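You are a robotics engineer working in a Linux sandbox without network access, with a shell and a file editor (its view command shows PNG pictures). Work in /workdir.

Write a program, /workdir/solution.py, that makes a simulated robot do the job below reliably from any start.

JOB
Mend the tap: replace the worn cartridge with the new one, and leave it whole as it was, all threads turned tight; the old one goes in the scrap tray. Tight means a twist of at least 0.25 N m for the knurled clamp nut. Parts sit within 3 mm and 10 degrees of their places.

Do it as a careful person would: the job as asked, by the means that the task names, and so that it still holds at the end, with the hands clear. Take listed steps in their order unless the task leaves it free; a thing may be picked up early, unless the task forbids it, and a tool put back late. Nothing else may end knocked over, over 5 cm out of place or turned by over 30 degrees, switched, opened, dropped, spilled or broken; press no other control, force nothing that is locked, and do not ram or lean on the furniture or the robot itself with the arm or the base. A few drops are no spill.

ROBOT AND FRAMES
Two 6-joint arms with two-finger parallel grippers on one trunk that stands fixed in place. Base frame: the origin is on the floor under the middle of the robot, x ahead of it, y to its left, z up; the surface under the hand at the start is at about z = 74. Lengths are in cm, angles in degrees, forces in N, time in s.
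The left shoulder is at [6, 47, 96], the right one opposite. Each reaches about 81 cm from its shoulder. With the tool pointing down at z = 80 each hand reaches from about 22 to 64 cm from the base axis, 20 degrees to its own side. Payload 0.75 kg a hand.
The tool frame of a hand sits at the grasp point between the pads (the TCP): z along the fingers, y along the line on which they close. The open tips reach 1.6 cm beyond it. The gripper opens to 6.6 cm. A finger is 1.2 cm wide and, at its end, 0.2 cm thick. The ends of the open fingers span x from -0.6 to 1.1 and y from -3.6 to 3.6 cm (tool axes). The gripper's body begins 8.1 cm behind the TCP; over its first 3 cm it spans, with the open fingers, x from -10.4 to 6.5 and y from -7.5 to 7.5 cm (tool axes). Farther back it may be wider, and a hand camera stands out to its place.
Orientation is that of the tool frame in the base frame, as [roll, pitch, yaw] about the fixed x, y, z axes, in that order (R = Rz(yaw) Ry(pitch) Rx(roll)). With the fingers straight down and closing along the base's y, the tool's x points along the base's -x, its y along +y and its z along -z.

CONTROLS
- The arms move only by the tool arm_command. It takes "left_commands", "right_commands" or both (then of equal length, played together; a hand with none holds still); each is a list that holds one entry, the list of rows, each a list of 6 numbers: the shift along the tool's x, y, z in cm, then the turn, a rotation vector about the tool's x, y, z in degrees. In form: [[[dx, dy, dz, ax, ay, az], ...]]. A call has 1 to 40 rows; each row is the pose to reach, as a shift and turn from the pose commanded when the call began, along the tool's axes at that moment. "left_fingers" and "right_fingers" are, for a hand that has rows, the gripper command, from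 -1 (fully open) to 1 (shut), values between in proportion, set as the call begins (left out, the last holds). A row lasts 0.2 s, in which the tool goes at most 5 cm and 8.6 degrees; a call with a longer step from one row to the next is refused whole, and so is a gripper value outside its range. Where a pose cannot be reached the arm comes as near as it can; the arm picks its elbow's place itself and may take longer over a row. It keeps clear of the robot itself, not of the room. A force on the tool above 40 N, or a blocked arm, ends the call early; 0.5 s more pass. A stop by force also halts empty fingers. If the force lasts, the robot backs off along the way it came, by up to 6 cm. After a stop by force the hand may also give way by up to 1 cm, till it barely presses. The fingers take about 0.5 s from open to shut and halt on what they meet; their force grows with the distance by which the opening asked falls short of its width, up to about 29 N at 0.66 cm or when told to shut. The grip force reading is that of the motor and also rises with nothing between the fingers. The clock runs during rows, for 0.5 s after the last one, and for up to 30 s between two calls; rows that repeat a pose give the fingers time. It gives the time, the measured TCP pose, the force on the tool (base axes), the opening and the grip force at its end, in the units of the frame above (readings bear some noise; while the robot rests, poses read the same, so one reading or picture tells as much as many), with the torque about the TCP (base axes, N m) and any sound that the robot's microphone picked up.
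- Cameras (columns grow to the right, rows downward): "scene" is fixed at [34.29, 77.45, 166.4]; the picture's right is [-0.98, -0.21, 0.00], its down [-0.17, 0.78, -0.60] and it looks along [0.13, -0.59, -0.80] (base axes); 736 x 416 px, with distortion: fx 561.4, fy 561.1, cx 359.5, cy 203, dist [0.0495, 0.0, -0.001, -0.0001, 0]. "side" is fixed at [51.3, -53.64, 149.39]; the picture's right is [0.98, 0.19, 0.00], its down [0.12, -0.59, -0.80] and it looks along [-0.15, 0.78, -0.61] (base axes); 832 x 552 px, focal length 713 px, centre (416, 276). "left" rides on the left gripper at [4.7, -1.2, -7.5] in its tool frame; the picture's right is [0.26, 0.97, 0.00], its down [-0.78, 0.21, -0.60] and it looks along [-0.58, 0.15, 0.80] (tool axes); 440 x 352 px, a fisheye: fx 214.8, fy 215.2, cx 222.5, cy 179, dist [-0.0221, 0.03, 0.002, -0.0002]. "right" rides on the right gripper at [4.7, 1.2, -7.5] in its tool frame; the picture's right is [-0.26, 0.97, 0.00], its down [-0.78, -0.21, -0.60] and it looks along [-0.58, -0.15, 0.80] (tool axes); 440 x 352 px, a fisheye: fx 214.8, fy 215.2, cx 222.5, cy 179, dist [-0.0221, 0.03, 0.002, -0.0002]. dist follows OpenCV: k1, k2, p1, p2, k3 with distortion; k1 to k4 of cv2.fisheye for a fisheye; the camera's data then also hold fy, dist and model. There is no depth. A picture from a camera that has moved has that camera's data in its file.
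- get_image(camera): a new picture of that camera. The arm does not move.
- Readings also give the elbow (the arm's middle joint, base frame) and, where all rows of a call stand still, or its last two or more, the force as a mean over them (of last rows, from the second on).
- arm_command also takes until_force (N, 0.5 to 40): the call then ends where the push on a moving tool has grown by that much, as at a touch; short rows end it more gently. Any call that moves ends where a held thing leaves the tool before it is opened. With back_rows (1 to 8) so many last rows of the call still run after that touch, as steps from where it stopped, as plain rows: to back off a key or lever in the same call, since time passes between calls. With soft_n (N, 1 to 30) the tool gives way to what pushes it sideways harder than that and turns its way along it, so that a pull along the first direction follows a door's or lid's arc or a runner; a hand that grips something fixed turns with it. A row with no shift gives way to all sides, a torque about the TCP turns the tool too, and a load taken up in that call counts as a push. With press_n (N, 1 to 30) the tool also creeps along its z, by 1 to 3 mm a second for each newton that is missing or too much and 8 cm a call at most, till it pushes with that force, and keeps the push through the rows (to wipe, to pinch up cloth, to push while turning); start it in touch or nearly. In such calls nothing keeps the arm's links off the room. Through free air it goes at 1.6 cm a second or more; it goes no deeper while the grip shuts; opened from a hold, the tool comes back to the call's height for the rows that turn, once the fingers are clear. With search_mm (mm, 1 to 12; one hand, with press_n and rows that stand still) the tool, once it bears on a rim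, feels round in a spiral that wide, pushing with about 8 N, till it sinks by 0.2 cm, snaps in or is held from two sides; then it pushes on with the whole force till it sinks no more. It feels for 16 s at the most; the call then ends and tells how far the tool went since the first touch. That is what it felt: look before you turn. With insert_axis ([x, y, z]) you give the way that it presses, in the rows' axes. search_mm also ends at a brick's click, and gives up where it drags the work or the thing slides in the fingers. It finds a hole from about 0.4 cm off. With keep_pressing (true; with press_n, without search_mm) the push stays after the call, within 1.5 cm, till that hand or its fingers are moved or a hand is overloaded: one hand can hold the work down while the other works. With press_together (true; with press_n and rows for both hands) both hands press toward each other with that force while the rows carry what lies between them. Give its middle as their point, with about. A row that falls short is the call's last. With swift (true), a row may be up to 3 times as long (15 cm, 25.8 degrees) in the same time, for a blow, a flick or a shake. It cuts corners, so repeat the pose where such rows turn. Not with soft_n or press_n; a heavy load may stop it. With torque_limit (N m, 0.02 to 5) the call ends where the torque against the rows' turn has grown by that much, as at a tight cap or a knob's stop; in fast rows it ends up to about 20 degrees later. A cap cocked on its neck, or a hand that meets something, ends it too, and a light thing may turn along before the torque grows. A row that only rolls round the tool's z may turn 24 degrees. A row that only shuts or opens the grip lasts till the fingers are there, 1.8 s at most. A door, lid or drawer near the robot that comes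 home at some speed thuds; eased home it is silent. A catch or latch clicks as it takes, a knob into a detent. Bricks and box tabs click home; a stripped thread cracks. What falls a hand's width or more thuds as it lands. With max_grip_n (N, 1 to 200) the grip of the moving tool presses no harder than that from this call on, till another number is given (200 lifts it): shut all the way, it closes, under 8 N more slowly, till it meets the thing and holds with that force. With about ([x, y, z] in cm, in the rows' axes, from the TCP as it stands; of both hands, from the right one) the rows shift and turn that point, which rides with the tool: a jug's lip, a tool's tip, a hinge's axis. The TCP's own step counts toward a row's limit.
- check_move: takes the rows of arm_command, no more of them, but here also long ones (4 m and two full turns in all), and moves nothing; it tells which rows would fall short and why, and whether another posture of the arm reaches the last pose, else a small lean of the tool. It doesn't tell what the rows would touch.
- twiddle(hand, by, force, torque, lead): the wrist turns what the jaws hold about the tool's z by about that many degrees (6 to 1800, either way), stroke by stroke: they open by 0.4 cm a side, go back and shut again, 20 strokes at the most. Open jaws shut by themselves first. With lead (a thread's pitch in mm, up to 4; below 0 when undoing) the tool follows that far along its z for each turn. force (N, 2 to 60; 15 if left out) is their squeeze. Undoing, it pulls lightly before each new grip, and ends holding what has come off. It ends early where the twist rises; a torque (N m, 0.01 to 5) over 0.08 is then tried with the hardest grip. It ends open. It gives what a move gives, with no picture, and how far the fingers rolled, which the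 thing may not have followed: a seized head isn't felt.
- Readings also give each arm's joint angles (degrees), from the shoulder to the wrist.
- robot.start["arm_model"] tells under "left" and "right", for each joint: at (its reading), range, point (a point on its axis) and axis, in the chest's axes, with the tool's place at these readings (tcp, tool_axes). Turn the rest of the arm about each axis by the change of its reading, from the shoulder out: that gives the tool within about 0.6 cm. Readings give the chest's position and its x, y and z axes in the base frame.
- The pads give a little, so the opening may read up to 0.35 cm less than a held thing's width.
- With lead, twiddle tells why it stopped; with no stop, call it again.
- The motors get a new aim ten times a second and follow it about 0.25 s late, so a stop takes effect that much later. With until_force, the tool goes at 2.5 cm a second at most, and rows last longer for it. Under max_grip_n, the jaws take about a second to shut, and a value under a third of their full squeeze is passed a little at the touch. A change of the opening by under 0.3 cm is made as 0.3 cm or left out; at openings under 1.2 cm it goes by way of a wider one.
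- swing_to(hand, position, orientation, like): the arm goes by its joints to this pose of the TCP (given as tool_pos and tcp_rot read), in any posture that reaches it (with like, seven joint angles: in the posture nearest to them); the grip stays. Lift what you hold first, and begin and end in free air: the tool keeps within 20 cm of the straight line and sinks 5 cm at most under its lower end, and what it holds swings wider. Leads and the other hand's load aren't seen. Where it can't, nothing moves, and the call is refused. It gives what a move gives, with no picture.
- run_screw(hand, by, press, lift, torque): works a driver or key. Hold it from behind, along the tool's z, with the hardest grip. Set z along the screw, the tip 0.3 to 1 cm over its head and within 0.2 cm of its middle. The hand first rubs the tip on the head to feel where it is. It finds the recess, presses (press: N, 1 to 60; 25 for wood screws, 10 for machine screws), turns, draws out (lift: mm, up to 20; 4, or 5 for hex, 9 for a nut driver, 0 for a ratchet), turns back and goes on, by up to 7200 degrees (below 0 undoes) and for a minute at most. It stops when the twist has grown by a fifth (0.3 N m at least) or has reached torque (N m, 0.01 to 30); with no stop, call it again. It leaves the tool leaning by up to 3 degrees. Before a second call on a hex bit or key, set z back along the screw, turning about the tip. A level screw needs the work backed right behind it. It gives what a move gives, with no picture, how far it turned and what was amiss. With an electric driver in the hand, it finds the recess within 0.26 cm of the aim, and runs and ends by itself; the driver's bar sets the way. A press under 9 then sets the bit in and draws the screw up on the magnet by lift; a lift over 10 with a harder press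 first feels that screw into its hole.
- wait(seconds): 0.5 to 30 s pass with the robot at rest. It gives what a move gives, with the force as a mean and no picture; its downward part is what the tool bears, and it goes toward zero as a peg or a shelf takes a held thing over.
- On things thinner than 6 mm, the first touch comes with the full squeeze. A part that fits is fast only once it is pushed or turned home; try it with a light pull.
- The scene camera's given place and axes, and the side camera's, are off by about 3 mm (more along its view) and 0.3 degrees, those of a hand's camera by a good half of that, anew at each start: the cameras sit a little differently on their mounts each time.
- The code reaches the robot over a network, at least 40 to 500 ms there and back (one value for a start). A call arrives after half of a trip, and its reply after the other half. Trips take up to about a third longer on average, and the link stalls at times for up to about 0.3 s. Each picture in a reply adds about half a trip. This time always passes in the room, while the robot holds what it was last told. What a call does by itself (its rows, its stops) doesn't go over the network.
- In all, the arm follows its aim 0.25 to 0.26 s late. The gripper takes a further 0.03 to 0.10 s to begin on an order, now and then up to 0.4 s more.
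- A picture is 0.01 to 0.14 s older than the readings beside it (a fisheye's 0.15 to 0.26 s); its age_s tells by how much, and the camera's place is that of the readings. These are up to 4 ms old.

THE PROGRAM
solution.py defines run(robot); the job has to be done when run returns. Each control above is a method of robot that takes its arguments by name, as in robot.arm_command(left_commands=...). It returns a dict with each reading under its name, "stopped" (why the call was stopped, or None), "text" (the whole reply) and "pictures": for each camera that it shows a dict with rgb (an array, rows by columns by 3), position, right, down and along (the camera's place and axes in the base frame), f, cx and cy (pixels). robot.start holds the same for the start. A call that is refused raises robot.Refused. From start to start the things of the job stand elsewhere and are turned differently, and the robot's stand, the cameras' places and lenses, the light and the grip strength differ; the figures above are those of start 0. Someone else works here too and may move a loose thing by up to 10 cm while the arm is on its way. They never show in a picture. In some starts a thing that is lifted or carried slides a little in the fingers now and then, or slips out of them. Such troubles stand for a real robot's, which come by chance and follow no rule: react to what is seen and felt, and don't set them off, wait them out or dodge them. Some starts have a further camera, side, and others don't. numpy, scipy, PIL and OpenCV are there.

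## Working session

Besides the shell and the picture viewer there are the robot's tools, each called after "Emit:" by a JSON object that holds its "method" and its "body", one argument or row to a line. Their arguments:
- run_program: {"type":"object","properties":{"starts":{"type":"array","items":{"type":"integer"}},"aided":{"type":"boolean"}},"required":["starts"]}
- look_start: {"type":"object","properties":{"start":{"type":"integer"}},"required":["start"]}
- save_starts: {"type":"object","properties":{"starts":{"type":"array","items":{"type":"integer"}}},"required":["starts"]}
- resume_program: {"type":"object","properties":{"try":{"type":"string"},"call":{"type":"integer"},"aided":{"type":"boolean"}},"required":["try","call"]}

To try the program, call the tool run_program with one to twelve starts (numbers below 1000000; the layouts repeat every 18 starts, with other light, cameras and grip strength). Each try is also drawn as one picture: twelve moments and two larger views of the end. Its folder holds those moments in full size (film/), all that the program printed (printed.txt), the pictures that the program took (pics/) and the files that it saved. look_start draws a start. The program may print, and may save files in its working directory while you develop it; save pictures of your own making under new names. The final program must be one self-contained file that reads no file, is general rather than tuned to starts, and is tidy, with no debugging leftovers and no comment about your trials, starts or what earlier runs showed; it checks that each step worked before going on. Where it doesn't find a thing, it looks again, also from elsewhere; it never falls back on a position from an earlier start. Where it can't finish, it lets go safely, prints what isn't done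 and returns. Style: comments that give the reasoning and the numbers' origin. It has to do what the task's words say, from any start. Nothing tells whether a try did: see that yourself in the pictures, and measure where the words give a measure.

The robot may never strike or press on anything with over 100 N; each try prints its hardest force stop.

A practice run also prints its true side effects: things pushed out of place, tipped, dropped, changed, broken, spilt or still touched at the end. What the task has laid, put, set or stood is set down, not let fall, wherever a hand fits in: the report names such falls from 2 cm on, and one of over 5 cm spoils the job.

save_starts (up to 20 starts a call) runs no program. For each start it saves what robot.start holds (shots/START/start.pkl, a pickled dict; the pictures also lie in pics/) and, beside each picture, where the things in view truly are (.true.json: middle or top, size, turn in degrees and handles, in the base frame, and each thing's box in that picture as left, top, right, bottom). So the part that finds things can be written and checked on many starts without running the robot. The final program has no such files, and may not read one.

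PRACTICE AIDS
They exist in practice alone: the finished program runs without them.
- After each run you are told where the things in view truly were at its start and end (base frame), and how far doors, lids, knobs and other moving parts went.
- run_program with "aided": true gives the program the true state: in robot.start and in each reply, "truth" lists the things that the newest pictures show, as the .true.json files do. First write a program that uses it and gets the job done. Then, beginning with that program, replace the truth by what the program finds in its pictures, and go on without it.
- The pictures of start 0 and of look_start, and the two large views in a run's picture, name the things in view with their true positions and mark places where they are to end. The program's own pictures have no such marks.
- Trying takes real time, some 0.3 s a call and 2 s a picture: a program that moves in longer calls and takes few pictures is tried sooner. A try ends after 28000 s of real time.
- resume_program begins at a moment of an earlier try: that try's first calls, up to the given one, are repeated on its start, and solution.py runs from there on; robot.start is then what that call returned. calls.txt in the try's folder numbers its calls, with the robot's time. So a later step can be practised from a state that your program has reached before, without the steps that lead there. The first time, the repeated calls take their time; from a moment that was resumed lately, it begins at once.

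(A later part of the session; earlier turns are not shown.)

```bash
cd /workdir && cat src/a_head.py src/b_camera.py src/c_bench.py
```

```text
"""Replace the worn cartridge of a mixer tap.

The leaflet gives the stack from below: cartridge (lug in the notch), pressure ring, clamp nut,
shroud, lever (over the spout).  The left hand takes the stack off, stands the parts on the
bench and puts them back.  A cartridge that lies, or has to go, beyond its reach is passed on
by way of a spot on the bench that both hands reach.  Each step is checked by a picture or by the
fingers' opening; a part that slips, topples or has been moved is sought and taken again.

The fits leave under a millimetre of play, while the arms' readings are off by millimetres and
degrees.  So the true pose of a hand is measured: the grain of the bench, seen by the fixed
camera, is a map, and each picture of a hand's camera is matched to it.  All places below are
in that map's frame (close to the base frame), in cm and degrees.  The sizes and colours of the
tap's parts are as the hands' cameras show them; those of the robot are from its description.
"""
import contextlib
import copy
import functools
import itertools

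import cv2
import numpy as np
from scipy.ndimage import gaussian_filter1d, map_coordinates, median_filter, uniform_filter1d
from scipy.optimize import least_squares
from scipy.spatial.transform import Rotation

BENCH_Z = 74.0                  # the top that the robot and the tap stand on
COLLAR_Z = BENCH_Z + 12.5       # the rim of the brass collar that takes the cartridge
LEVER_TOP = BENCH_Z + 17.5      # the top of the whole tap
UP = np.array([0.0, 0.0, 1.0])


class Trouble(Exception):
    """A step did not work and cannot be put right."""


class Mishap(Trouble):
    """A part slipped or would not go in; the step may be tried again."""


# ---------------------------------------------------------------------------------------------
# Geometry
# ---------------------------------------------------------------------------------------------

def turn(vector):
    """Rotation matrix of a rotation vector in degrees."""
    return Rotation.from_rotvec(np.array(vector, float), degrees=True).as_matrix()


def turn_of(matrix):
    """Rotation vector, in degrees, of a rotation matrix."""
    return Rotation.from_matrix(matrix).as_rotvec(degrees=True)


def unit(v):
    return v / (np.linalg.norm(v, axis=-1, keepdims=True) + 1e-12)


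def swing(a, b):
    """The smallest rotation that takes direction a to direction b."""
    axis = np.cross(a, b)
    return turn(unit(axis) * np.degrees(np.arctan2(np.linalg.norm(axis), np.dot(a, b))))


def angle_between(a, b):
    return np.degrees(np.arccos(np.clip(np.dot(unit(a), unit(b)), -1, 1)))


def wrap(angle):
    return (angle + 180) % 360 - 180


def bearing(v):
    return np.degrees(np.arctan2(v[1], v[0]))


def heading(angle):
    return np.array([np.cos(np.radians(angle)), np.sin(np.radians(angle)), 0.0])


def at_height(place, z):
    return np.array([place[0], place[1], z], float)


def apart(a, b):
    """Level distance between two places."""
    return float(np.hypot(a[0] - b[0], a[1] - b[1]))


def upright(R):
    """The orientation with its z axis set vertical."""
    return swing(R[:, 2], UP) @ R


def tool_rot(yaw, lean=0.0):
    """Fingers down, leaning ahead by `lean`.  At yaw 0 the camera is on the robot's side."""
    return turn([0, 0, yaw]) @ turn([0, -lean, 0]) @ np.diag([-1.0, 1.0, -1.0])


# ---------------------------------------------------------------------------------------------
# Pictures
# ---------------------------------------------------------------------------------------------

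def blur(image, sigma):
    return cv2.GaussianBlur(image, (0, 0), sigma)


def disc(radius):
    return cv2.getStructuringElement(cv2.MORPH_ELLIPSE, (2 * int(radius) + 1,) * 2)


class View:
    """One picture, with the lens and the pose (p, R) of its camera."""

    def __init__(self, picture):
        self.rgb = np.asarray(picture["rgb"])
        self.height, self.width = self.rgb.shape[:2]
        self.p = np.array(picture["position"], float)
        u, _, vt = np.linalg.svd(np.array([picture[k] for k in ("right", "down", "along")]).T)
        self.R = u @ vt
        self.focal = np.array([picture["f"], picture.get("fy", picture["f"])], float)
        self.centre = np.array([picture["cx"], picture["cy"]], float)
        self.fisheye = picture.get("model") == "fisheye"
        self.k = np.array(picture.get("dist", np.zeros(5)), float)
        self._tint = self._slopes = None

    def placed(self, p, R):
        """The same picture with another pose of the camera."""
        other = copy.copy(self)
        other.p, other.R = np.array(p, float), R
        return other

    def moved(self, step):
        """The same picture with the camera shifted and turned by six numbers."""
        return self.placed(self.p + step[:3], turn(step[3:]) @ self.R)

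    def offset(self, other):
        """The shift and turn that take another view's camera to this one's."""
        return np.r_[self.p - other.p, turn_of(self.R @ other.R.T)]

    def _bend(self, theta):
        t, k = theta ** 2, self.k
        return 1 + t * (k[0] + t * (k[1] + t * (k[2] + t * k[3])))

    def _distort(self, a, b):
        k, r2 = self.k, a * a + b * b
        gain = 1 + r2 * (k[0] + r2 * (k[1] + r2 * k[4]))
        return (a * gain + 2 * k[2] * a * b + k[3] * (r2 + 2 * a * a),
                b * gain + k[2] * (r2 + 2 * b * b) + 2 * k[3] * a * b)

    def project(self, points):
        q = (np.asarray(points, float) - self.p) @ self.R
        x, y, z = q[..., 0], q[..., 1], q[..., 2]
        if self.fisheye:
            r = np.hypot(x, y) + 1e-9
            theta = np.arctan2(r, z)
            gain = theta * self._bend(theta) / r
            a, b = x * gain, y * gain
        else:
            z = np.maximum(z, 1e-3)
            a, b = self._distort(x / z, y / z)
        return np.stack([a, b], -1) * self.focal + self.centre

    def rays(self, pixels):
        q = (np.asarray(pixels, float) - self.centre) / self.focal
        a, b = q[..., 0], q[..., 1]
        if self.fisheye:
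            r = theta = np.hypot(a, b) + 1e-9
            for _ in range(6):
                theta = r / self._bend(theta)
            rays = np.stack([np.sin(theta) * a / r, np.sin(theta) * b / r, np.cos(theta)], -1)
        else:
            x, y = a, b
            for _ in range(6):
                da, db = self._distort(x, y)
                x, y = x + a - da, y + b - db
            rays = unit(np.stack([x, y, np.ones_like(x)], -1))
        return rays @ self.R.T

    def hit(self, pixels, z):
        """Where the rays of these pixels meet the level z (far away, if they don't)."""
        d = self.rays(pixels)
        return self.p + d * ((z - self.p[2]) / np.minimum(d[..., 2:], -1e-3))

    def pixels(self):
        return np.stack(np.meshgrid(np.arange(self.width), np.arange(self.height)), -1)

    def shows(self, pixels, margin=3):
        """Whether pixels lie in the picture; a fisheye's corners are dark from 1.09 f on."""
        u, v = pixels[..., 0], pixels[..., 1]
        inside = (u > margin) & (u < self.width - margin) & (v > margin) & (v < self.height - margin)
        if self.fisheye:
            inside &= np.linalg.norm((pixels - self.centre) / self.focal, axis=-1) < 1.06
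        return inside

    def passes(self, balls):
        """The mask of the pixels whose rays miss some balls, given as (middle, radius)."""
        rays, mask = self.rays(self.pixels()), np.ones((self.height, self.width), bool)
        for middle, radius in balls:
            way = middle - self.p
            mask &= rays @ unit(way) < np.sqrt(max(0, 1 - radius ** 2 / (way @ way)))
        return mask

    def sample(self, image, points, how=cv2.INTER_LINEAR):
        """The values of an image of this view at a 2-D array of points."""
        uv = self.project(points).astype(np.float32)
        return cv2.remap(image, uv[..., 0], uv[..., 1], how)

    def tint(self):
        """Redness log(r/g), yellowness log(g/b) and lightness log(g), less those of the bench.

        Measured against the bench, they don't depend on the camera's gain or colour cast.
        """
        if self._tint is None:
            log = np.log(blur(self.rgb.astype(np.float32), 0.7) + 4)
            tint = np.dstack([log[..., 0] - log[..., 1], log[..., 1] - log[..., 2], log[..., 1]])
            spot = self.hit(self.pixels(), BENCH_Z)
            near = (np.abs(spot[..., 0] - 43) < 25) & (np.abs(spot[..., 1] - 15) < 50)
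            warm = tint[near & (tint > [0.03, 0.1, np.log(50)]).all(2)]
            if len(warm) < 500:
                warm = tint.reshape(-1, 3)
            # The bench has the commonest of the warm colours.
            counts, reds, yellows = np.histogram2d(warm[:, 0], warm[:, 1], 50)
            i, j = np.unravel_index(blur(counts, 1.5).argmax(), counts.shape)
            wood = warm[np.hypot(warm[:, 0] - reds[i], (warm[:, 1] - yellows[j]) / 2) < 0.08]
            self._tint = tint - np.median(wood if len(wood) else warm, 0)
        return self._tint

    def edges_along(self, points, tangents):
        """How well (-1 to 1) the picture's edges run along contours, given as rows of points."""
        if self._slopes is None:
            # The structure tensor; from 3 % a pixel on, all edges count about alike.
            dv, du = np.gradient(blur(np.log(self.rgb.astype(np.float32) + 20), 1.2), axis=(0, 1))
            tensor = np.dstack([(du * du).sum(2), (du * dv).sum(2), (dv * dv).sum(2)])
            tensor = blur(tensor / (tensor[..., :1] + tensor[..., 2:] + 0.03 ** 2), 1.0)
            self._slopes = tensor * self.shows(self.pixels())[..., None]
        u, v = np.moveaxis(unit(self.project(points + 0.01 * tangents) - self.project(points)), 2, 0)
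        uu, uv, vv = np.moveaxis(self.sample(self._slopes, points), 2, 0)
        return ((uu - vv) * (v * v - u * u) - 4 * uv * u * v).mean(1)


def level_grid(centre, z, half, step):
    """A square of points at the level z; rows run along x, columns along y."""
    s = np.arange(-round(half / step), round(half / step) + 1) * step
    x, y = np.meshgrid(centre[0] + s, centre[1] + s, indexing="ij")
    return np.dstack([x, y, np.full_like(x, z)])


def find_edges(view, image, points, tangents, reach, signed=False):
    """Look across the picture of a contour, `reach` pixels to either side, for the best edge.

    Gives the edges' pixels, the contour's normals and the edges' steepness.  With `signed`,
    only edges count that get lighter toward the contour's left.
    """
    uv = view.project(points)
    along = unit(view.project(points + 1e-3 * tangents) - uv)
    normal = np.c_[along[:, 1], -along[:, 0]]
    s = np.arange(-reach - 2, reach + 2.01, 0.25)
    line = uv[:, None] + s[None, :, None] * normal[:, None]
    slopes = np.array([gaussian_filter1d(map_coordinates(
        channel, [line[..., 1], line[..., 0]], order=1, mode="nearest"), 3, axis=1, order=1) * 4
        for channel in np.moveaxis(np.atleast_3d(image), 2, 0)])
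    steep = slopes.mean(0) if signed else np.sqrt((slopes ** 2).mean(0))
    # Only true peaks count, and of two like ones the nearer.
    peak = (steep >= np.roll(steep, 1, 1)) & (steep > np.roll(steep, -1, 1)) & (np.abs(s) <= reach)
    best = (steep * peak * (1 - 0.5 * (s / reach) ** 2)).argmax(1)
    rows = np.arange(len(uv))
    return uv + s[best, None] * normal, normal, (steep * peak)[rows, best] * view.shows(uv)


# ---------------------------------------------------------------------------------------------
# The bench as a map
# ---------------------------------------------------------------------------------------------

def band_pass(image, mask, fine, coarse):
    """Keep the detail between two scales (pixels), from the masked pixels alone."""
    def mean(sigma):
        return blur(image * mask, sigma) / (blur(mask, sigma) + 1e-4)
    return (mean(fine) - mean(coarse)) * mask


class Bench:
    """The grain of the bench from above, and the matching of pictures to it."""

    STEP = 0.125                # cm a cell: about a hand camera's pixel from working height

    def __init__(self):
        x, y = np.meshgrid(np.arange(16, 92, self.STEP), np.arange(-44, 76, self.STEP), indexing="ij")
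        self.points = np.dstack([x, y, np.full_like(x, BENCH_Z)])
        self.views = []
        self.hidden = []        # balls, as (middle, radius)
        self.rebuild()

    def wood(self, view):
        """The picture's log lightness, and the mask of what has the bench's colour."""
        red, yellow, light = np.moveaxis(view.tint(), 2, 0)
        rays = view.rays(view.pixels())
        usable = (light > -0.9) & (rays[..., 2] < -0.3) & view.shows(view.pixels(), 1)
        plain = usable & (np.abs(red) < 0.1) & (np.abs(yellow) < 0.2)
        # Knots are redder, as the tap's block is, but under 4.5 cm across.
        brown = usable & ~plain & (red > 0) & (red < 0.4) & (np.abs(yellow) < 0.25)
        count, labels, stats, middles = cv2.connectedComponentsWithStats((~plain).astype(np.uint8))
        size = stats[:, 2:4].max(1) * np.linalg.norm(view.hit(middles, BENCH_Z) - view.p, axis=1)
        share = np.bincount(labels.ravel(), brown.ravel(), count) / np.maximum(stats[:, 4], 1)
        mask = (plain | ((size / view.focal[0] < 4.5) & (share > 0.95))[labels]) & view.passes(self.hidden)
        return (np.log(view.rgb.astype(np.float32).mean(2) + 4),
                cv2.erode(mask.astype(np.uint8), disc(2)).astype(np.float32))

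    @staticmethod
    def flatten(view, image, mask, points):
        return (view.sample(image, points, cv2.INTER_CUBIC),
                (view.sample(mask, points) > 0.99).astype(np.float32))

    def rebuild(self):
        views, self.views = self.views, []
        self.total = np.zeros(self.points.shape[:2], np.float32)
        self.weight = np.zeros_like(self.total)
        for view in views:
            self.add(view)

    def add(self, view):
        """Blend a picture of known pose into the map; finer pixels count for more."""
        image, mask = self.flatten(view, *self.wood(view), self.points)
        distance = np.linalg.norm(self.points - view.p, axis=2)
        cells_a_pixel = distance ** 2 / (view.p[2] - BENCH_Z) / view.focal[0] / self.STEP
        weight = (mask / (1 + cells_a_pixel ** 2)).astype(np.float32)
        self.total += weight * band_pass(image, mask, 0.3, 2.0 / self.STEP)
        self.weight += weight
        self.views.append(view)

    def hide_tap(self, place, radius):
        """Leave the tap out of the pictures, for its chrome mirrors the wood."""
        self.hidden = [(at_height(place, z), radius) for z in np.arange(LEVER_TOP - 0.5, BENCH_Z + 3, -4)]

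    def rescale(self, factor, about):
        """Stretch the map's frame about a point of the bench."""
        self.views = [v.placed(about + factor * (v.p - about), v.R) for v in self.views]
        self.rebuild()

    def is_bare(self, place, radius):
        """Whether the pictures showed nothing but wood round this place."""
        near = np.linalg.norm(self.points[::3, ::3, :2] - place[:2], axis=2) < radius
        return near.any() and (self.weight[::3, ::3][near] > 0).mean() > 0.97

    def shows_taken(self, view, place, rows):
        """Whether a picture's top rows show something other than wood on much of 6 by 6 cm."""
        square = level_grid(place, BENCH_Z, 3, 0.25)
        pixels, wood = view.project(square), self.flatten(view, *self.wood(view), square)[1]
        return np.mean(view.shows(pixels, 5) & (pixels[..., 1] < rows) & (wood == 0)) > 0.4

    def strangers(self, view, known):
        """Where a picture shows a small thing that is neither on the map nor one of the known balls.

        The clearest come first.  The robot, which is dark and large, is left out.
        """
        _, labels, stats, _ = cv2.connectedComponentsWithStats(np.uint8(view.tint()[..., 2] < -0.7))
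        robot = cv2.dilate(np.uint8((stats[labels, 4] > 3000) & (labels > 0)), disc(6)) > 0
        free = ~robot & view.shows(view.pixels(), 5) & view.passes(self.hidden + known)
        points, grain, mapped = self._layer(view, 4)
        cell, (image, wood) = 4 * self.STEP, self.flatten(view, *self.wood(view), points)
        seen = mapped * (view.sample(np.float32(free), points) > 0.99)
        misfit = np.abs(band_pass(image, seen, 0.4, 2.0 / cell) - band_pass(grain, seen, 0.1, 2.0 / cell))
        strange = seen * np.maximum(1 - wood, np.minimum(1, misfit / 0.15))
        # Shadows change wide areas, a part some 4 cm only.
        score = blur(strange, 1.2 / cell) - 1.5 * blur(strange, 5 / cell)
        peaks = (score == cv2.dilate(score, disc(4 / cell))) & (score > 0.1)
        self.dbg = score, points
        return points[peaks][np.argsort(-score[peaks])]

    def _layer(self, view, skip):
        """The part of the map that a camera may see, with every skip-th cell."""
        reach = 1.5 * (view.p[2] - BENCH_Z) + 4
        middle = view.hit(view.centre, BENCH_Z) * 0.5 + view.p * 0.5
        if not view.fisheye:
            middle, reach = self.points.mean((0, 1)), 100
        low, high = [np.maximum(0, (middle[:2] + d - self.points[0, 0, :2]) / self.STEP).astype(int)
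                     for d in (-reach, reach)]
        part = np.s_[low[0]:high[0]:skip, low[1]:high[1]:skip]
        grain = self.total / (self.weight + 1e-9)
        return (self.points[part], blur(grain, 0.4 * skip)[part],
                (self.weight[part] > 0).astype(np.float32))

    @staticmethod
    def _compare(points, first, second, scales, eyes):
        """Compare two flattened pictures, each with its mask.

        Gives their correlation, their weighted misfits, and how these fall with the shift and turn
        of each camera at `eyes` (of the first picture; of the second they rise).
        """
        cell, mask = points[1, 0, 0] - points[0, 0, 0], first[1] * second[1]
        ok = cv2.erode(mask, disc(1)) > 0
        if ok.sum() * cell ** 2 < 60:       # less than 60 cm2 of common wood says nothing
            return 0.0, np.zeros(0), np.zeros((len(eyes), 0, 6))
        a, b = [band_pass(g, mask, scales[0] / cell, scales[1] / cell) for g in (first[0], second[0])]
        a, b = a / a[ok].std(), b / b[ok].std()
        dx, dy = [g[ok] for g in np.gradient((a + b) / 2, cell)]
        a, b = a[ok], b[ok]
        # Misfits are alike over about 1 cm2, which makes one sample; steep rays count most.
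        spread = 1.48 * np.median(np.abs(a - b)) + 0.05
        weight, slopes = cell / spread / np.hypot(1, (a - b) / (1.5 * spread)), []
        for ray in (points[ok] - eye for eye in eyes):
            pull = np.c_[dx, dy, -(dx * ray[:, 0] + dy * ray[:, 1]) / ray[:, 2]]
            slopes.append(np.c_[pull, np.radians(np.cross(ray, pull))])
            weight = weight * -unit(ray)[:, 2]
        return unit(weight * a) @ unit(weight * b), weight * (a - b), weight[:, None] * np.array(slopes)

    def _refine(self, view, picture, layer, scales, rounds, prior):
        """Gauss-Newton on the camera's pose; gives the view and the grains' correlation."""
        points, *grain = layer
        cell = points[1, 0, 0] - points[0, 0, 0]
        image = blur(picture[0], 0.4 * cell / self.STEP)
        start, stiffness = prior
        score = 0.0
        for _ in range(rounds):
            seen = self.flatten(view, image, picture[1], points)
            score, misfit, (slopes,) = self._compare(points, seen, grain, scales, [view.p])
            step = 1.2 * np.linalg.solve(slopes.T @ slopes + np.diag(stiffness),
                                         slopes.T @ misfit - stiffness * view.offset(start))
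            view = view.moved(step)
            if np.abs(step).max() < 0.08 * cell:
                break
        return view, score

    def adjust(self):
        """Move all cameras of the map at once, till each two of their pictures agree.

        A fixed camera that looks aslant and is half a degree off stretches the map by some per
        cent.  Pictures from several sides agree only on the true plane, so this undoes it.
        """
        points, given, count = self.points[::2, ::2], self.views, len(self.views)
        pictures = [(blur(image, 0.8), mask) for image, mask in map(self.wood, given)]
        stiffness = np.repeat([1 / (2.0 if view.fisheye else 0.4) ** 2 for view in given], 6)
        for scales in [(0.5, 2.5)] * 2 + [(0.25, 1.2)] * 6:
            seen = [self.flatten(view, *picture, points) for view, picture in zip(self.views, pictures)]
            normal = np.diag(stiffness)
            pull = -stiffness * np.concatenate([v.offset(g) for v, g in zip(self.views, given)])
            for i, j in itertools.combinations(range(count), 2):
                _, misfit, slopes = self._compare(points, seen[i], seen[j], scales,
                                                  [self.views[i].p, self.views[j].p])
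                slopes, unknowns = np.c_[slopes[0], -slopes[1]], np.r_[6 * i:6 * i + 6, 6 * j:6 * j + 6]
                normal[np.ix_(unknowns, unknowns)] += slopes.T @ slopes
                pull[unknowns] += slopes.T @ misfit
            steps = 1.2 * np.linalg.solve(normal, pull).reshape(count, 6)
            self.views = [view.moved(step) for view, step in zip(self.views, steps)]
        self.rebuild()

    def _guesses(self, view, picture, layer, spread):
        """The best few poses among tilts of up to `spread` degrees, each at its best shift."""
        points, grain, known = layer
        cell, slack = points[1, 0, 0] - points[0, 0, 0], 5
        target = np.pad(band_pass(grain, known, 0.6, 2.5 / cell), slack)
        image, found = blur(picture[0], 1.6), []
        tilts = np.arange(-spread, spread + 0.1, 2.0)
        for tilt in [(a, b, c) for a in tilts for b in tilts for c in (-3, 0, 3)]:
            guess = view.placed(view.p, turn(tilt) @ view.R)
            seen, mask = self.flatten(guess, image, picture[1], points)
            seen = np.clip(band_pass(seen, mask * known, 0.6, 2.5 / cell), -0.06, 0.06)
            match = cv2.matchTemplate(target, seen, cv2.TM_CCORR) / (np.linalg.norm(seen) + 1e-6)
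            i, j = np.unravel_index(match.argmax(), match.shape)
            found.append((match.max(), guess.placed(view.p + cell * np.array([i - slack, j - slack, 0]),
                                                    guess.R)))
        return [guess for _, guess in sorted(found, key=lambda f: -f[0])[:5]]

    def match(self, view, cm, degrees):
        """The view with its true pose, given one that is good to about so many cm and degrees.

        Also gives the correlation of the picture with the map: about 0.9 where they fit.
        """
        picture = self.wood(view)
        prior = view, 1 / np.repeat([cm, degrees], 3) ** 2.0
        coarse = self._layer(view, 4)
        guesses = self._guesses(view, picture, coarse, 2 * round(degrees)) if degrees >= 2 else [view]
        view, score = max((self._refine(g, picture, coarse, (0.5, 2.5), 8, prior) for g in guesses),
                          key=lambda found: found[1])
        for skip, scales in ((2, (0.25, 1.2)), (1, (0.15, 0.8)))[:2 if view.fisheye else 1]:
            view, score = self._refine(view, picture, self._layer(view, skip), scales, 7, prior)
        return view, score
```

```bash
cd /workdir && cat src/d_hand.py src/e_find.py
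```

```text
# ---------------------------------------------------------------------------------------------
# A hand
# ---------------------------------------------------------------------------------------------

class Hand:
    """One arm with its gripper and camera.  p and R are the tool's true pose."""

    OPEN = 6.6
    MATCHED = 0.6       # the least correlation of a picture with the map that counts as a match
    TRAVEL_Z = 96.0     # a cartridge hanging from here passes 4 cm over the tap's collar
    # The outline of the +y fingertip, open, as the hand's camera sees it (tool axes).
    FINGERTIP = np.array([[1.04, 4.32, 0.38], [0.91, 3.3, 1.65],
                          [-0.09, 3.27, 1.58], [-0.85, 3.5, -0.51]])

    def __init__(self, robot, side, bench):
        self.robot, self.side, self.bench = robot, side, bench
        self.shoulder = np.array([6.0, 47.0 if side == "left" else -47.0, 96.0])
        self._take(robot.start)
        self.aim_p, self.aim_R = self.sagless(self.read_p, self.read_R)     # the commanded pose
        self.shift, self.twist = np.zeros(3), np.eye(3)         # the true pose less the one read
        self.matched_at, self.score = None, 0.0
        self.part, self.grasp, self.lean = None, None, 0        # what it holds, and how
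        self.home = np.array([28.0, 1.05 * self.shoulder[1], 104.0])
        view = View(robot.start["pictures"][side])
        self.mount_R = self.read_R.T @ view.R
        self.mount = self._find_mount(view.placed(self.read_R.T @ (view.p - self.read_p), self.mount_R))

    def _take(self, reply):
        def reading(name):
            return np.array(reply[f"{self.side}_{name}"], float)
        self.read_p = reading("tool_pos")
        self.read_R = Rotation.from_euler("xyz", reading("tcp_rot"), degrees=True).as_matrix()
        self.force, self.moment = reading("contact_force"), reading("moment")
        self.width = float(reading("width"))
        self.joints = reading("joint angles")
        # The roll of forearm and wrist together: about the tool's yaw, counted from the arm's line.
        self.wrist = (self.joints[4] + self.joints[6]) * (1 if self.side == "left" else -1)
        self.stopped = reply.get("stopped")

    def _find_mount(self, view):
        """The camera's true place on the gripper, from the dark fingertips in its picture."""
        points, tangents = [], []
        for side in (-1, 1):
            corners = self.FINGERTIP * [1, side, 1]
            for a, b in zip(corners, corners[1:]):
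                points += [a + t * (b - a) for t in np.linspace(0.15, 0.85, 8)]
                tangents += [side * (a - b)] * 8
        points, tangents = np.array(points), np.array(tangents)
        grey, given = view.rgb.astype(float).mean(2), view.p
        for reach in (10, 5, 3):
            edges, normals, _ = find_edges(view, grey, points, tangents, reach, signed=True)

            def misfit(p):
                off = ((view.placed(p, view.R).project(points) - edges) * normals).sum(1)
                return np.r_[off, p - given]
            view = view.placed(least_squares(misfit, view.p, loss="cauchy", f_scale=0.5).x, view.R)
        return view.p

    @property
    def p(self):
        return self.read_p + self.shift

    @property
    def R(self):
        return self.twist @ self.read_R

    def azimuth(self, place):
        """The direction in which the arm reaches out for a place: the middle of the wrist's yaw."""
        return bearing(place - self.shoulder)

    def facing(self, place, lean):
        """The yaw for working at a place: along the arm's line, as a rule.

        Near by, a leaning hand would line up with the forearm, which is the wrist's dead point.
        """
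        azimuth = self.azimuth(place)
        return azimuth - np.copysign(30, azimuth) * (lean > 20 and apart(place, self.shoulder) < 62)

    def yaws(self, place, lean):
        """That yaw, and others all round for where it does not do."""
        yaw, azimuth = self.facing(place, lean), self.azimuth(place)
        others = [yaw + side * off for off in range(30, 151, 30) for side in (1, -1)]
        return [yaw] + [y for y in others if lean <= 20 or 25 < abs(wrap(y - azimuth)) < 165]

    def reaches(self, p, R):
        """The wrist lies 20 cm behind the tool point, and gets 60.6 cm from the shoulder."""
        return np.linalg.norm(p - 20 * R[:, 2] - self.shoulder) < 59.5

    def sagless(self, p, R):
        """The command that holds a pose: the arm's weight bends the shoulder, 1.3 degrees at 50 cm."""
        raised = turn(np.cross(p - self.shoulder, UP) * 1.3 / 50)
        return self.shoulder + raised @ (p - self.shoulder), raised @ R

    def within_reach(self, p, R):
        """A point, drawn toward the shoulder as far as the arm needs."""
        while not self.reaches(p, R) and apart(p, self.shoulder) > 30:
            p = p - 0.25 * heading(self.azimuth(p))
        return p

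    def overhead(self, place, R):
        """The point at travelling height over a place, or the nearest that the arm reaches."""
        return self.within_reach(at_height(place, max(place[2], self.TRAVEL_Z)), R)

    # -- holding ------------------------------------------------------------------------------

    def hold(self, part):
        """Note the part's pose in the tool's frame."""
        self.part, self.grasp = part, (self.R.T @ (part.foot - self.p), self.R.T @ part.R)

    def load(self):
        """The pose of the held part, if it still sits in the fingers as last noted."""
        return self.p + self.R @ self.grasp[0], self.R @ self.grasp[1]

    def yaw_for(self, direction):
        """The yaw at which the held part's x axis has this bearing."""
        return direction - bearing(tool_rot(0) @ self.grasp[1][:, 0])

    def carrying_to(self, foot, yaw, axis=UP):
        """The tool's pose, at about this yaw, that gives the held part this foot and axis."""
        R = tool_rot(yaw, self.lean)
        R = swing(R @ self.grasp[1][:, 2], axis) @ R
        return foot - R @ self.grasp[0], R

    # -- seeing -------------------------------------------------------------------------------

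    def look(self):
        """Take a picture, and measure the hand's true pose by it."""
        picture = self.robot.get_image(camera=self.side)["pictures"][self.side]
        view = View(picture).placed(self.p + self.R @ self.mount, self.R @ self.mount_R)
        # The readings' error changes by about 0.3 cm and 1 degree over 10 cm.
        way = 100 if self.matched_at is None else np.linalg.norm(self.read_p - self.matched_at)
        cm, degrees = min(1.5, 0.1 + 0.03 * way), min(3, 0.6 + 0.07 * way)
        found, self.score = self.bench.match(view, cm, degrees)
        if self.score < self.MATCHED and degrees < 2:
            found, self.score = self.bench.match(view, 0.6, 2)
        if self.score < self.MATCHED:
            return view
        R = found.R @ self.mount_R.T
        self.twist, self.shift = R @ self.read_R.T, found.p - R @ self.mount - self.read_p
        self.matched_at = self.read_p
        return found

    # -- moving -------------------------------------------------------------------------------

    def _command(self, rows, **options):
        """Play rows, and keep track of the commanded pose."""
        rows = [[float(v) for v in row] for row in rows]
        reply = self.robot.arm_command(**{f"{self.side}_commands": [rows]}, **options)
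        self._take(reply)
        self.aim_p = self.aim_p + self.aim_R @ rows[-1][:3]
        self.aim_R = self.aim_R @ turn(rows[-1][3:])
        # A stop, or a pose out of reach, makes where the arm got to the commanded pose.
        if self.stopped or "out of reach" in reply["text"]:
            self.aim_p, self.aim_R = self.read_p, self.read_R
        if self.grasp and (self.width < self.part.width - 0.5 or "left the tool" in str(self.stopped)):
            self.part.foot, self.grasp = self.load()[0], None
            raise Mishap(f"the {self.part.name} slipped")

    def press(self, force, seconds, way=-UP, **options):
        """Creep straight down (or up) till the hand pushes with this force; then stop pushing."""
        try:
            self._command([np.zeros(6)] * round(seconds / 0.2), press_n=force,
                          insert_axis=(self.aim_R.T @ way).tolist(), **options)
        finally:
            self.anchor()

    def anchor(self):
        """Command the measured pose anew, for pressing has moved the command by an unknown way."""
        p, R = self.sagless(self.read_p, self.read_R)
        with contextlib.suppress(self.robot.Refused):       # at the very end of the arm's reach
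            self._take(self.robot.swing_to(
                hand=self.side, position=p.tolist(), like=self.joints.tolist(),
                orientation=Rotation.from_matrix(R).as_euler("xyz", degrees=True).tolist()))
        self.aim_p, self.aim_R = p, R

    def nudge(self, shift, rotation=(0, 0, 0)):
        """Shift and turn the commanded pose (base axes), at most 2.5 cm and 8 degrees a row."""
        row = np.r_[self.aim_R.T @ shift, self.aim_R.T @ rotation]
        count = int(min(39, 1 + 1.58 * max(np.linalg.norm(shift) / 2.5, np.linalg.norm(rotation) / 8)))
        eased = (1 - np.cos(np.pi * np.arange(1, count + 1) / count)) / 2
        self._command([row * part for part in np.r_[eased, 1]])

    def roll(self, angle, rise=0.0, pace=20, **options):
        """Turn the last joint alone; counter-clockwise from above counts positive."""
        count = int(min(39, np.ceil(abs(angle) / pace)))
        row = np.array([0, 0, -rise, 0, 0, -angle])
        self._command([row * min(1, (i + 1) / count) for i in range(count + 1)], **options)

    def aim_at(self, p, R):
        """Command a pose as it is, without regard to where the hand has got to."""
        p, R = self.sagless(p - self.shift, self.twist.T @ R)
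        self.nudge(p - self.aim_p, turn_of(R @ self.aim_R.T))

    def relax(self):
        """Command the pose that the hand is in, so that it neither pushes nor springs off."""
        self.aim_at(self.p, self.R)

    def shut(self, force=200):
        """Shut the fingers; gives their opening, which says nothing if a jolt has halted them."""
        for _ in range(2):
            self._command([np.zeros(6)] * 2, max_grip_n=force, **{f"{self.side}_fingers": 1})
            if not self.stopped:
                return self.width
        raise Mishap(f"the {self.side} hand is caught on something")

    def open(self, width=OPEN):
        """Open the fingers; a jolt halts them, so the order may have to be repeated."""
        self.part = self.grasp = None
        for _ in range(4):
            self._command([np.zeros(6)] * 2, **{f"{self.side}_fingers": 1 - 2 * width / self.OPEN})
            if self.width > width - 0.3 and not self.stopped:
                return
        raise Trouble(f"the {self.side} gripper does not open")

    def move(self, p, R):
        """Go straight to a pose through free air, to within the joints' friction (1 to 4 cm)."""
        # A big change of yaw has to go the way round that the wrist's stops allow.
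        wrist = wrap(bearing(R[:, 1]) - 90 - self.azimuth(p))
        if abs(wrist - self.wrist) > 100:
            self.roll(np.clip(wrist, -160, 160) - self.wrist)
        self.aim_at(p, R)
        if self.stopped or np.linalg.norm(p - self.p) > 7:
            raise Trouble(f"the {self.side} arm did not get through")

    def correct(self, p, R):
        """Add the pose's error to the command.  Repeated, this works through the friction."""
        self.nudge(p - self.p, turn_of(self.twist.T @ R @ self.read_R.T))

    def lift(self, z):
        """Rise to about this height; friction holds a rising hand back by 1 to 4 cm."""
        z = min(z, self.TRAVEL_Z - 1)
        for _ in range(3):
            if self.p[2] < z - 1:
                self.nudge(self.within_reach(at_height(self.p, z + 1), self.R) - self.p)

    def travel(self, p, R):
        """Go over everything to a pose."""
        if apart(p, self.p) > 2.5 or np.linalg.norm(turn_of(R @ self.R.T)) > 20:
            if self.p[2] < self.TRAVEL_Z - 2:
                self.move(self.overhead(at_height(self.p, self.TRAVEL_Z + 1), self.R), self.R)
            if np.linalg.norm(self.overhead(p, R) - p) > 0.5:
                self.move(self.overhead(p, R), R)
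        self.move(p, R)

    def descend(self, p, R):
        """Go down to a grasp in steps, each of which corrects the sideways error.

        Gives False if something holds the hand up before it gets there.  The force reading is
        mostly friction, which swings by 5 N, so only its growth since the last free step counts.
        """
        free = None
        for _ in range(20):
            z, left = self.p[2], self.p[2] - p[2]
            if left < 0.04:
                return True
            asked = min(max(0.8, left / 3), left + 0.02)
            # From 2.8 cm down the open fingers pass the shroud, with 0.5 cm to spare.
            if left > 2.8 and abs(R[:, 1] @ (p - self.p)) > 0.25:
                asked = np.clip(left - 3.4, 0, asked)
            self.correct(at_height(p, z - asked), R)
            if z - self.p[2] > 0.6 * asked:
                free = self.force[2] if free is None else min(self.force[2], free + 1)
            if self.stopped or self.force[2] > 8 + (5 if free is None else free):
                break
        return self.p[2] < p[2] + 0.4

    def hold_out(self, p, yaw, direction):
        """Go to a place with the fingers down, at this yaw, and raise them till they point level."""
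        self.travel(p, tool_rot(yaw))
        self.aim_at(p, swing(-UP, heading(direction)) @ tool_rot(yaw))

    def withdraw(self):
        """If the fingers point level, back off along them and point them down again."""
        if self.R[2, 2] > -0.3:
            self.nudge(-8 * self.R[:, 2])
            self.aim_at(self.p, swing(self.R[:, 2], -UP) @ self.R)

    def let_go(self):
        """Open and back off; what still hangs in the fingers is lowered first, 8 cm a press."""
        self.grasp = None
        if self.part and self.shut(self.part.squeeze) > 0.5:
            self.withdraw()
            for _ in range(3):
                self.press(3, 6.0)
        if self.width < self.OPEN - 0.3:
            self.open()
        self.withdraw()
        self.lift(self.p[2] + 4)

    def park(self):
        """Out of the other arm's way and of the fixed camera's view."""
        if np.linalg.norm(self.p - self.home) > 5:
            self.travel(self.home, tool_rot(0))


# ---------------------------------------------------------------------------------------------
# Finding things by their colours (as tints, so against the bench; grey is -0.2, -0.33)
# ---------------------------------------------------------------------------------------------

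DOT_GAP = 1.2       # between the red and the blue dot on the lever


def is_block(red, yellow, light):
    return (red > 0.09) & (red < 0.38) & (yellow > -0.08) & (light < -0.25) & (light > -1.2)


def is_tray(red, yellow, light):
    return (red > 0.3) & (yellow < -0.05) & (light > -1.6)


def is_blue(red, yellow, light):
    return (red < -0.36) & (yellow < -0.6)


def is_wood(red, yellow, light):
    return (np.abs(red) < 0.1) & (np.abs(yellow) < 0.2) & (light > -0.9)


def colour_map(view, colour, grid):
    """The share of that colour at the points of a level grid."""
    mask = colour(*np.moveaxis(view.tint(), 2, 0)) & view.shows(view.pixels(), 0)
    return view.sample(mask.astype(np.float32), grid)


def find_block(view):
    """The middle of the brown block that bears the tap (3 cm high, 10 by 14), or None."""
    grid = level_grid([47, 15], BENCH_Z + 3, 30, 0.25)
    brown = colour_map(view, is_block, grid)
    i, j = np.unravel_index(blur(brown, 16).argmax(), brown.shape)
    brown *= np.linalg.norm(grid - grid[i, j], axis=2) < 13
    brown = cv2.morphologyEx(brown, cv2.MORPH_OPEN, disc(3))
    if brown.sum() / 16 < 50:       # cm2; the tap itself hides a third of the block
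        return None
    return at_height(cv2.minAreaRect(grid[brown > 0.5][:, :2].astype(np.float32))[0], BENCH_Z)


def find_tray(view, near, reach):
    """The middle of the red tray (12 by 10, 2.5 high) within `reach` of a place, or None.

    The rectangle is sought that holds the most red and the least wood, so it may be partly hidden.
    """
    cell = 0.25
    grid = level_grid(near, BENCH_Z + 1.5, reach + 8, cell)
    votes = (colour_map(view, is_tray, grid) - colour_map(view, is_wood, grid)) * cell ** 2
    square = level_grid((0, 0), 0, 8, cell)
    areas = np.max([cv2.filter2D(votes, -1, np.float32(
        (np.abs(square @ heading(a)) < 6) & (np.abs(square @ heading(a + 90)) < 5)))
        for a in range(0, 180, 6)], axis=0)
    if areas.max() < 55:            # cm2, of 120
        return None
    return at_height(grid[areas > areas.max() - 2].mean(0), BENCH_Z)


def find_blue(view, near, reach):
    """The foot of the blue cartridge within `reach` of a place, or None.

    It is blue from 1 to 4.5 cm over the bench and, unlike the leaflet's print, stands on wood.
    """
    cell = 0.25
    levels = [level_grid(near, BENCH_Z + z, reach + 5, cell) for z in (0, 1.5, 3, 4.5)]
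    blue = np.mean([blur(colour_map(view, is_blue, grid), 0.6 / cell) for grid in levels[1:]], axis=0)
    score = blue * (blur(colour_map(view, is_wood, levels[0]), 3 / cell) > 0.25)
    if score.max() < 0.45:
        return None
    return levels[0][np.unravel_index(score.argmax(), score.shape)]


def find_dots(view, near, reach):
    """The pixels of the red and the blue dot on a lever whose top is near this place, or None.

    The dots are 0.6 cm across and 1.2 cm apart.  Differences of the colour channels show them
    alike whether the chrome round them mirrors something dark or light.
    """
    r, g, b = np.moveaxis(view.rgb.astype(np.float32), 2, 0)
    strengths, cell = (r - 2 * g + b, b - r), 0.075
    grid = level_grid(near, near[2], reach + 1.5, cell)
    red, blue = [blur(s, 0.15 / cell) - blur(s, 0.5 / cell)
                 for s in (view.sample(strength, grid) for strength in strengths)]
    best = 0, None
    for angle in range(0, 360, 10):
        step = heading(angle)[:2] * DOT_GAP / cell
        both = np.minimum(red, cv2.warpAffine(blue, np.c_[np.eye(2), -step[::-1]], blue.shape[::-1]))
        at = np.unravel_index(both.argmax(), both.shape)
        if both[at] > best[0]:
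            best = both[at], grid[at] + np.outer([0, DOT_GAP], heading(angle))
    if best[0] < 6:                 # grey levels; the dots give 15 to 50, the rest under 4
        return None
    pixels, found = view.pixels(), []
    for strength, place in zip(strengths, best[1]):
        uv = view.project(place)
        for _ in range(3):
            size = np.linalg.norm(pixels - uv, axis=2) * np.linalg.norm(place - view.p) / view.focal[0]
            floor = np.median(strength[(size > 0.45) & (size < 0.7)])
            weight = strength[size < 0.55] - floor
            weight = np.clip(weight / weight.max(), 0.3, 0.7) - 0.3
            uv = weight @ pixels[size < 0.55] / weight.sum()
        found.append(uv)
    return np.array(found)


def meet(origins, directions):
    """The point nearest to some rays."""
    across = np.eye(3) - directions[:, :, None] * directions[:, None, :]
    return np.linalg.solve(across.sum(0), np.einsum("nij,nj->i", across, origins))
```

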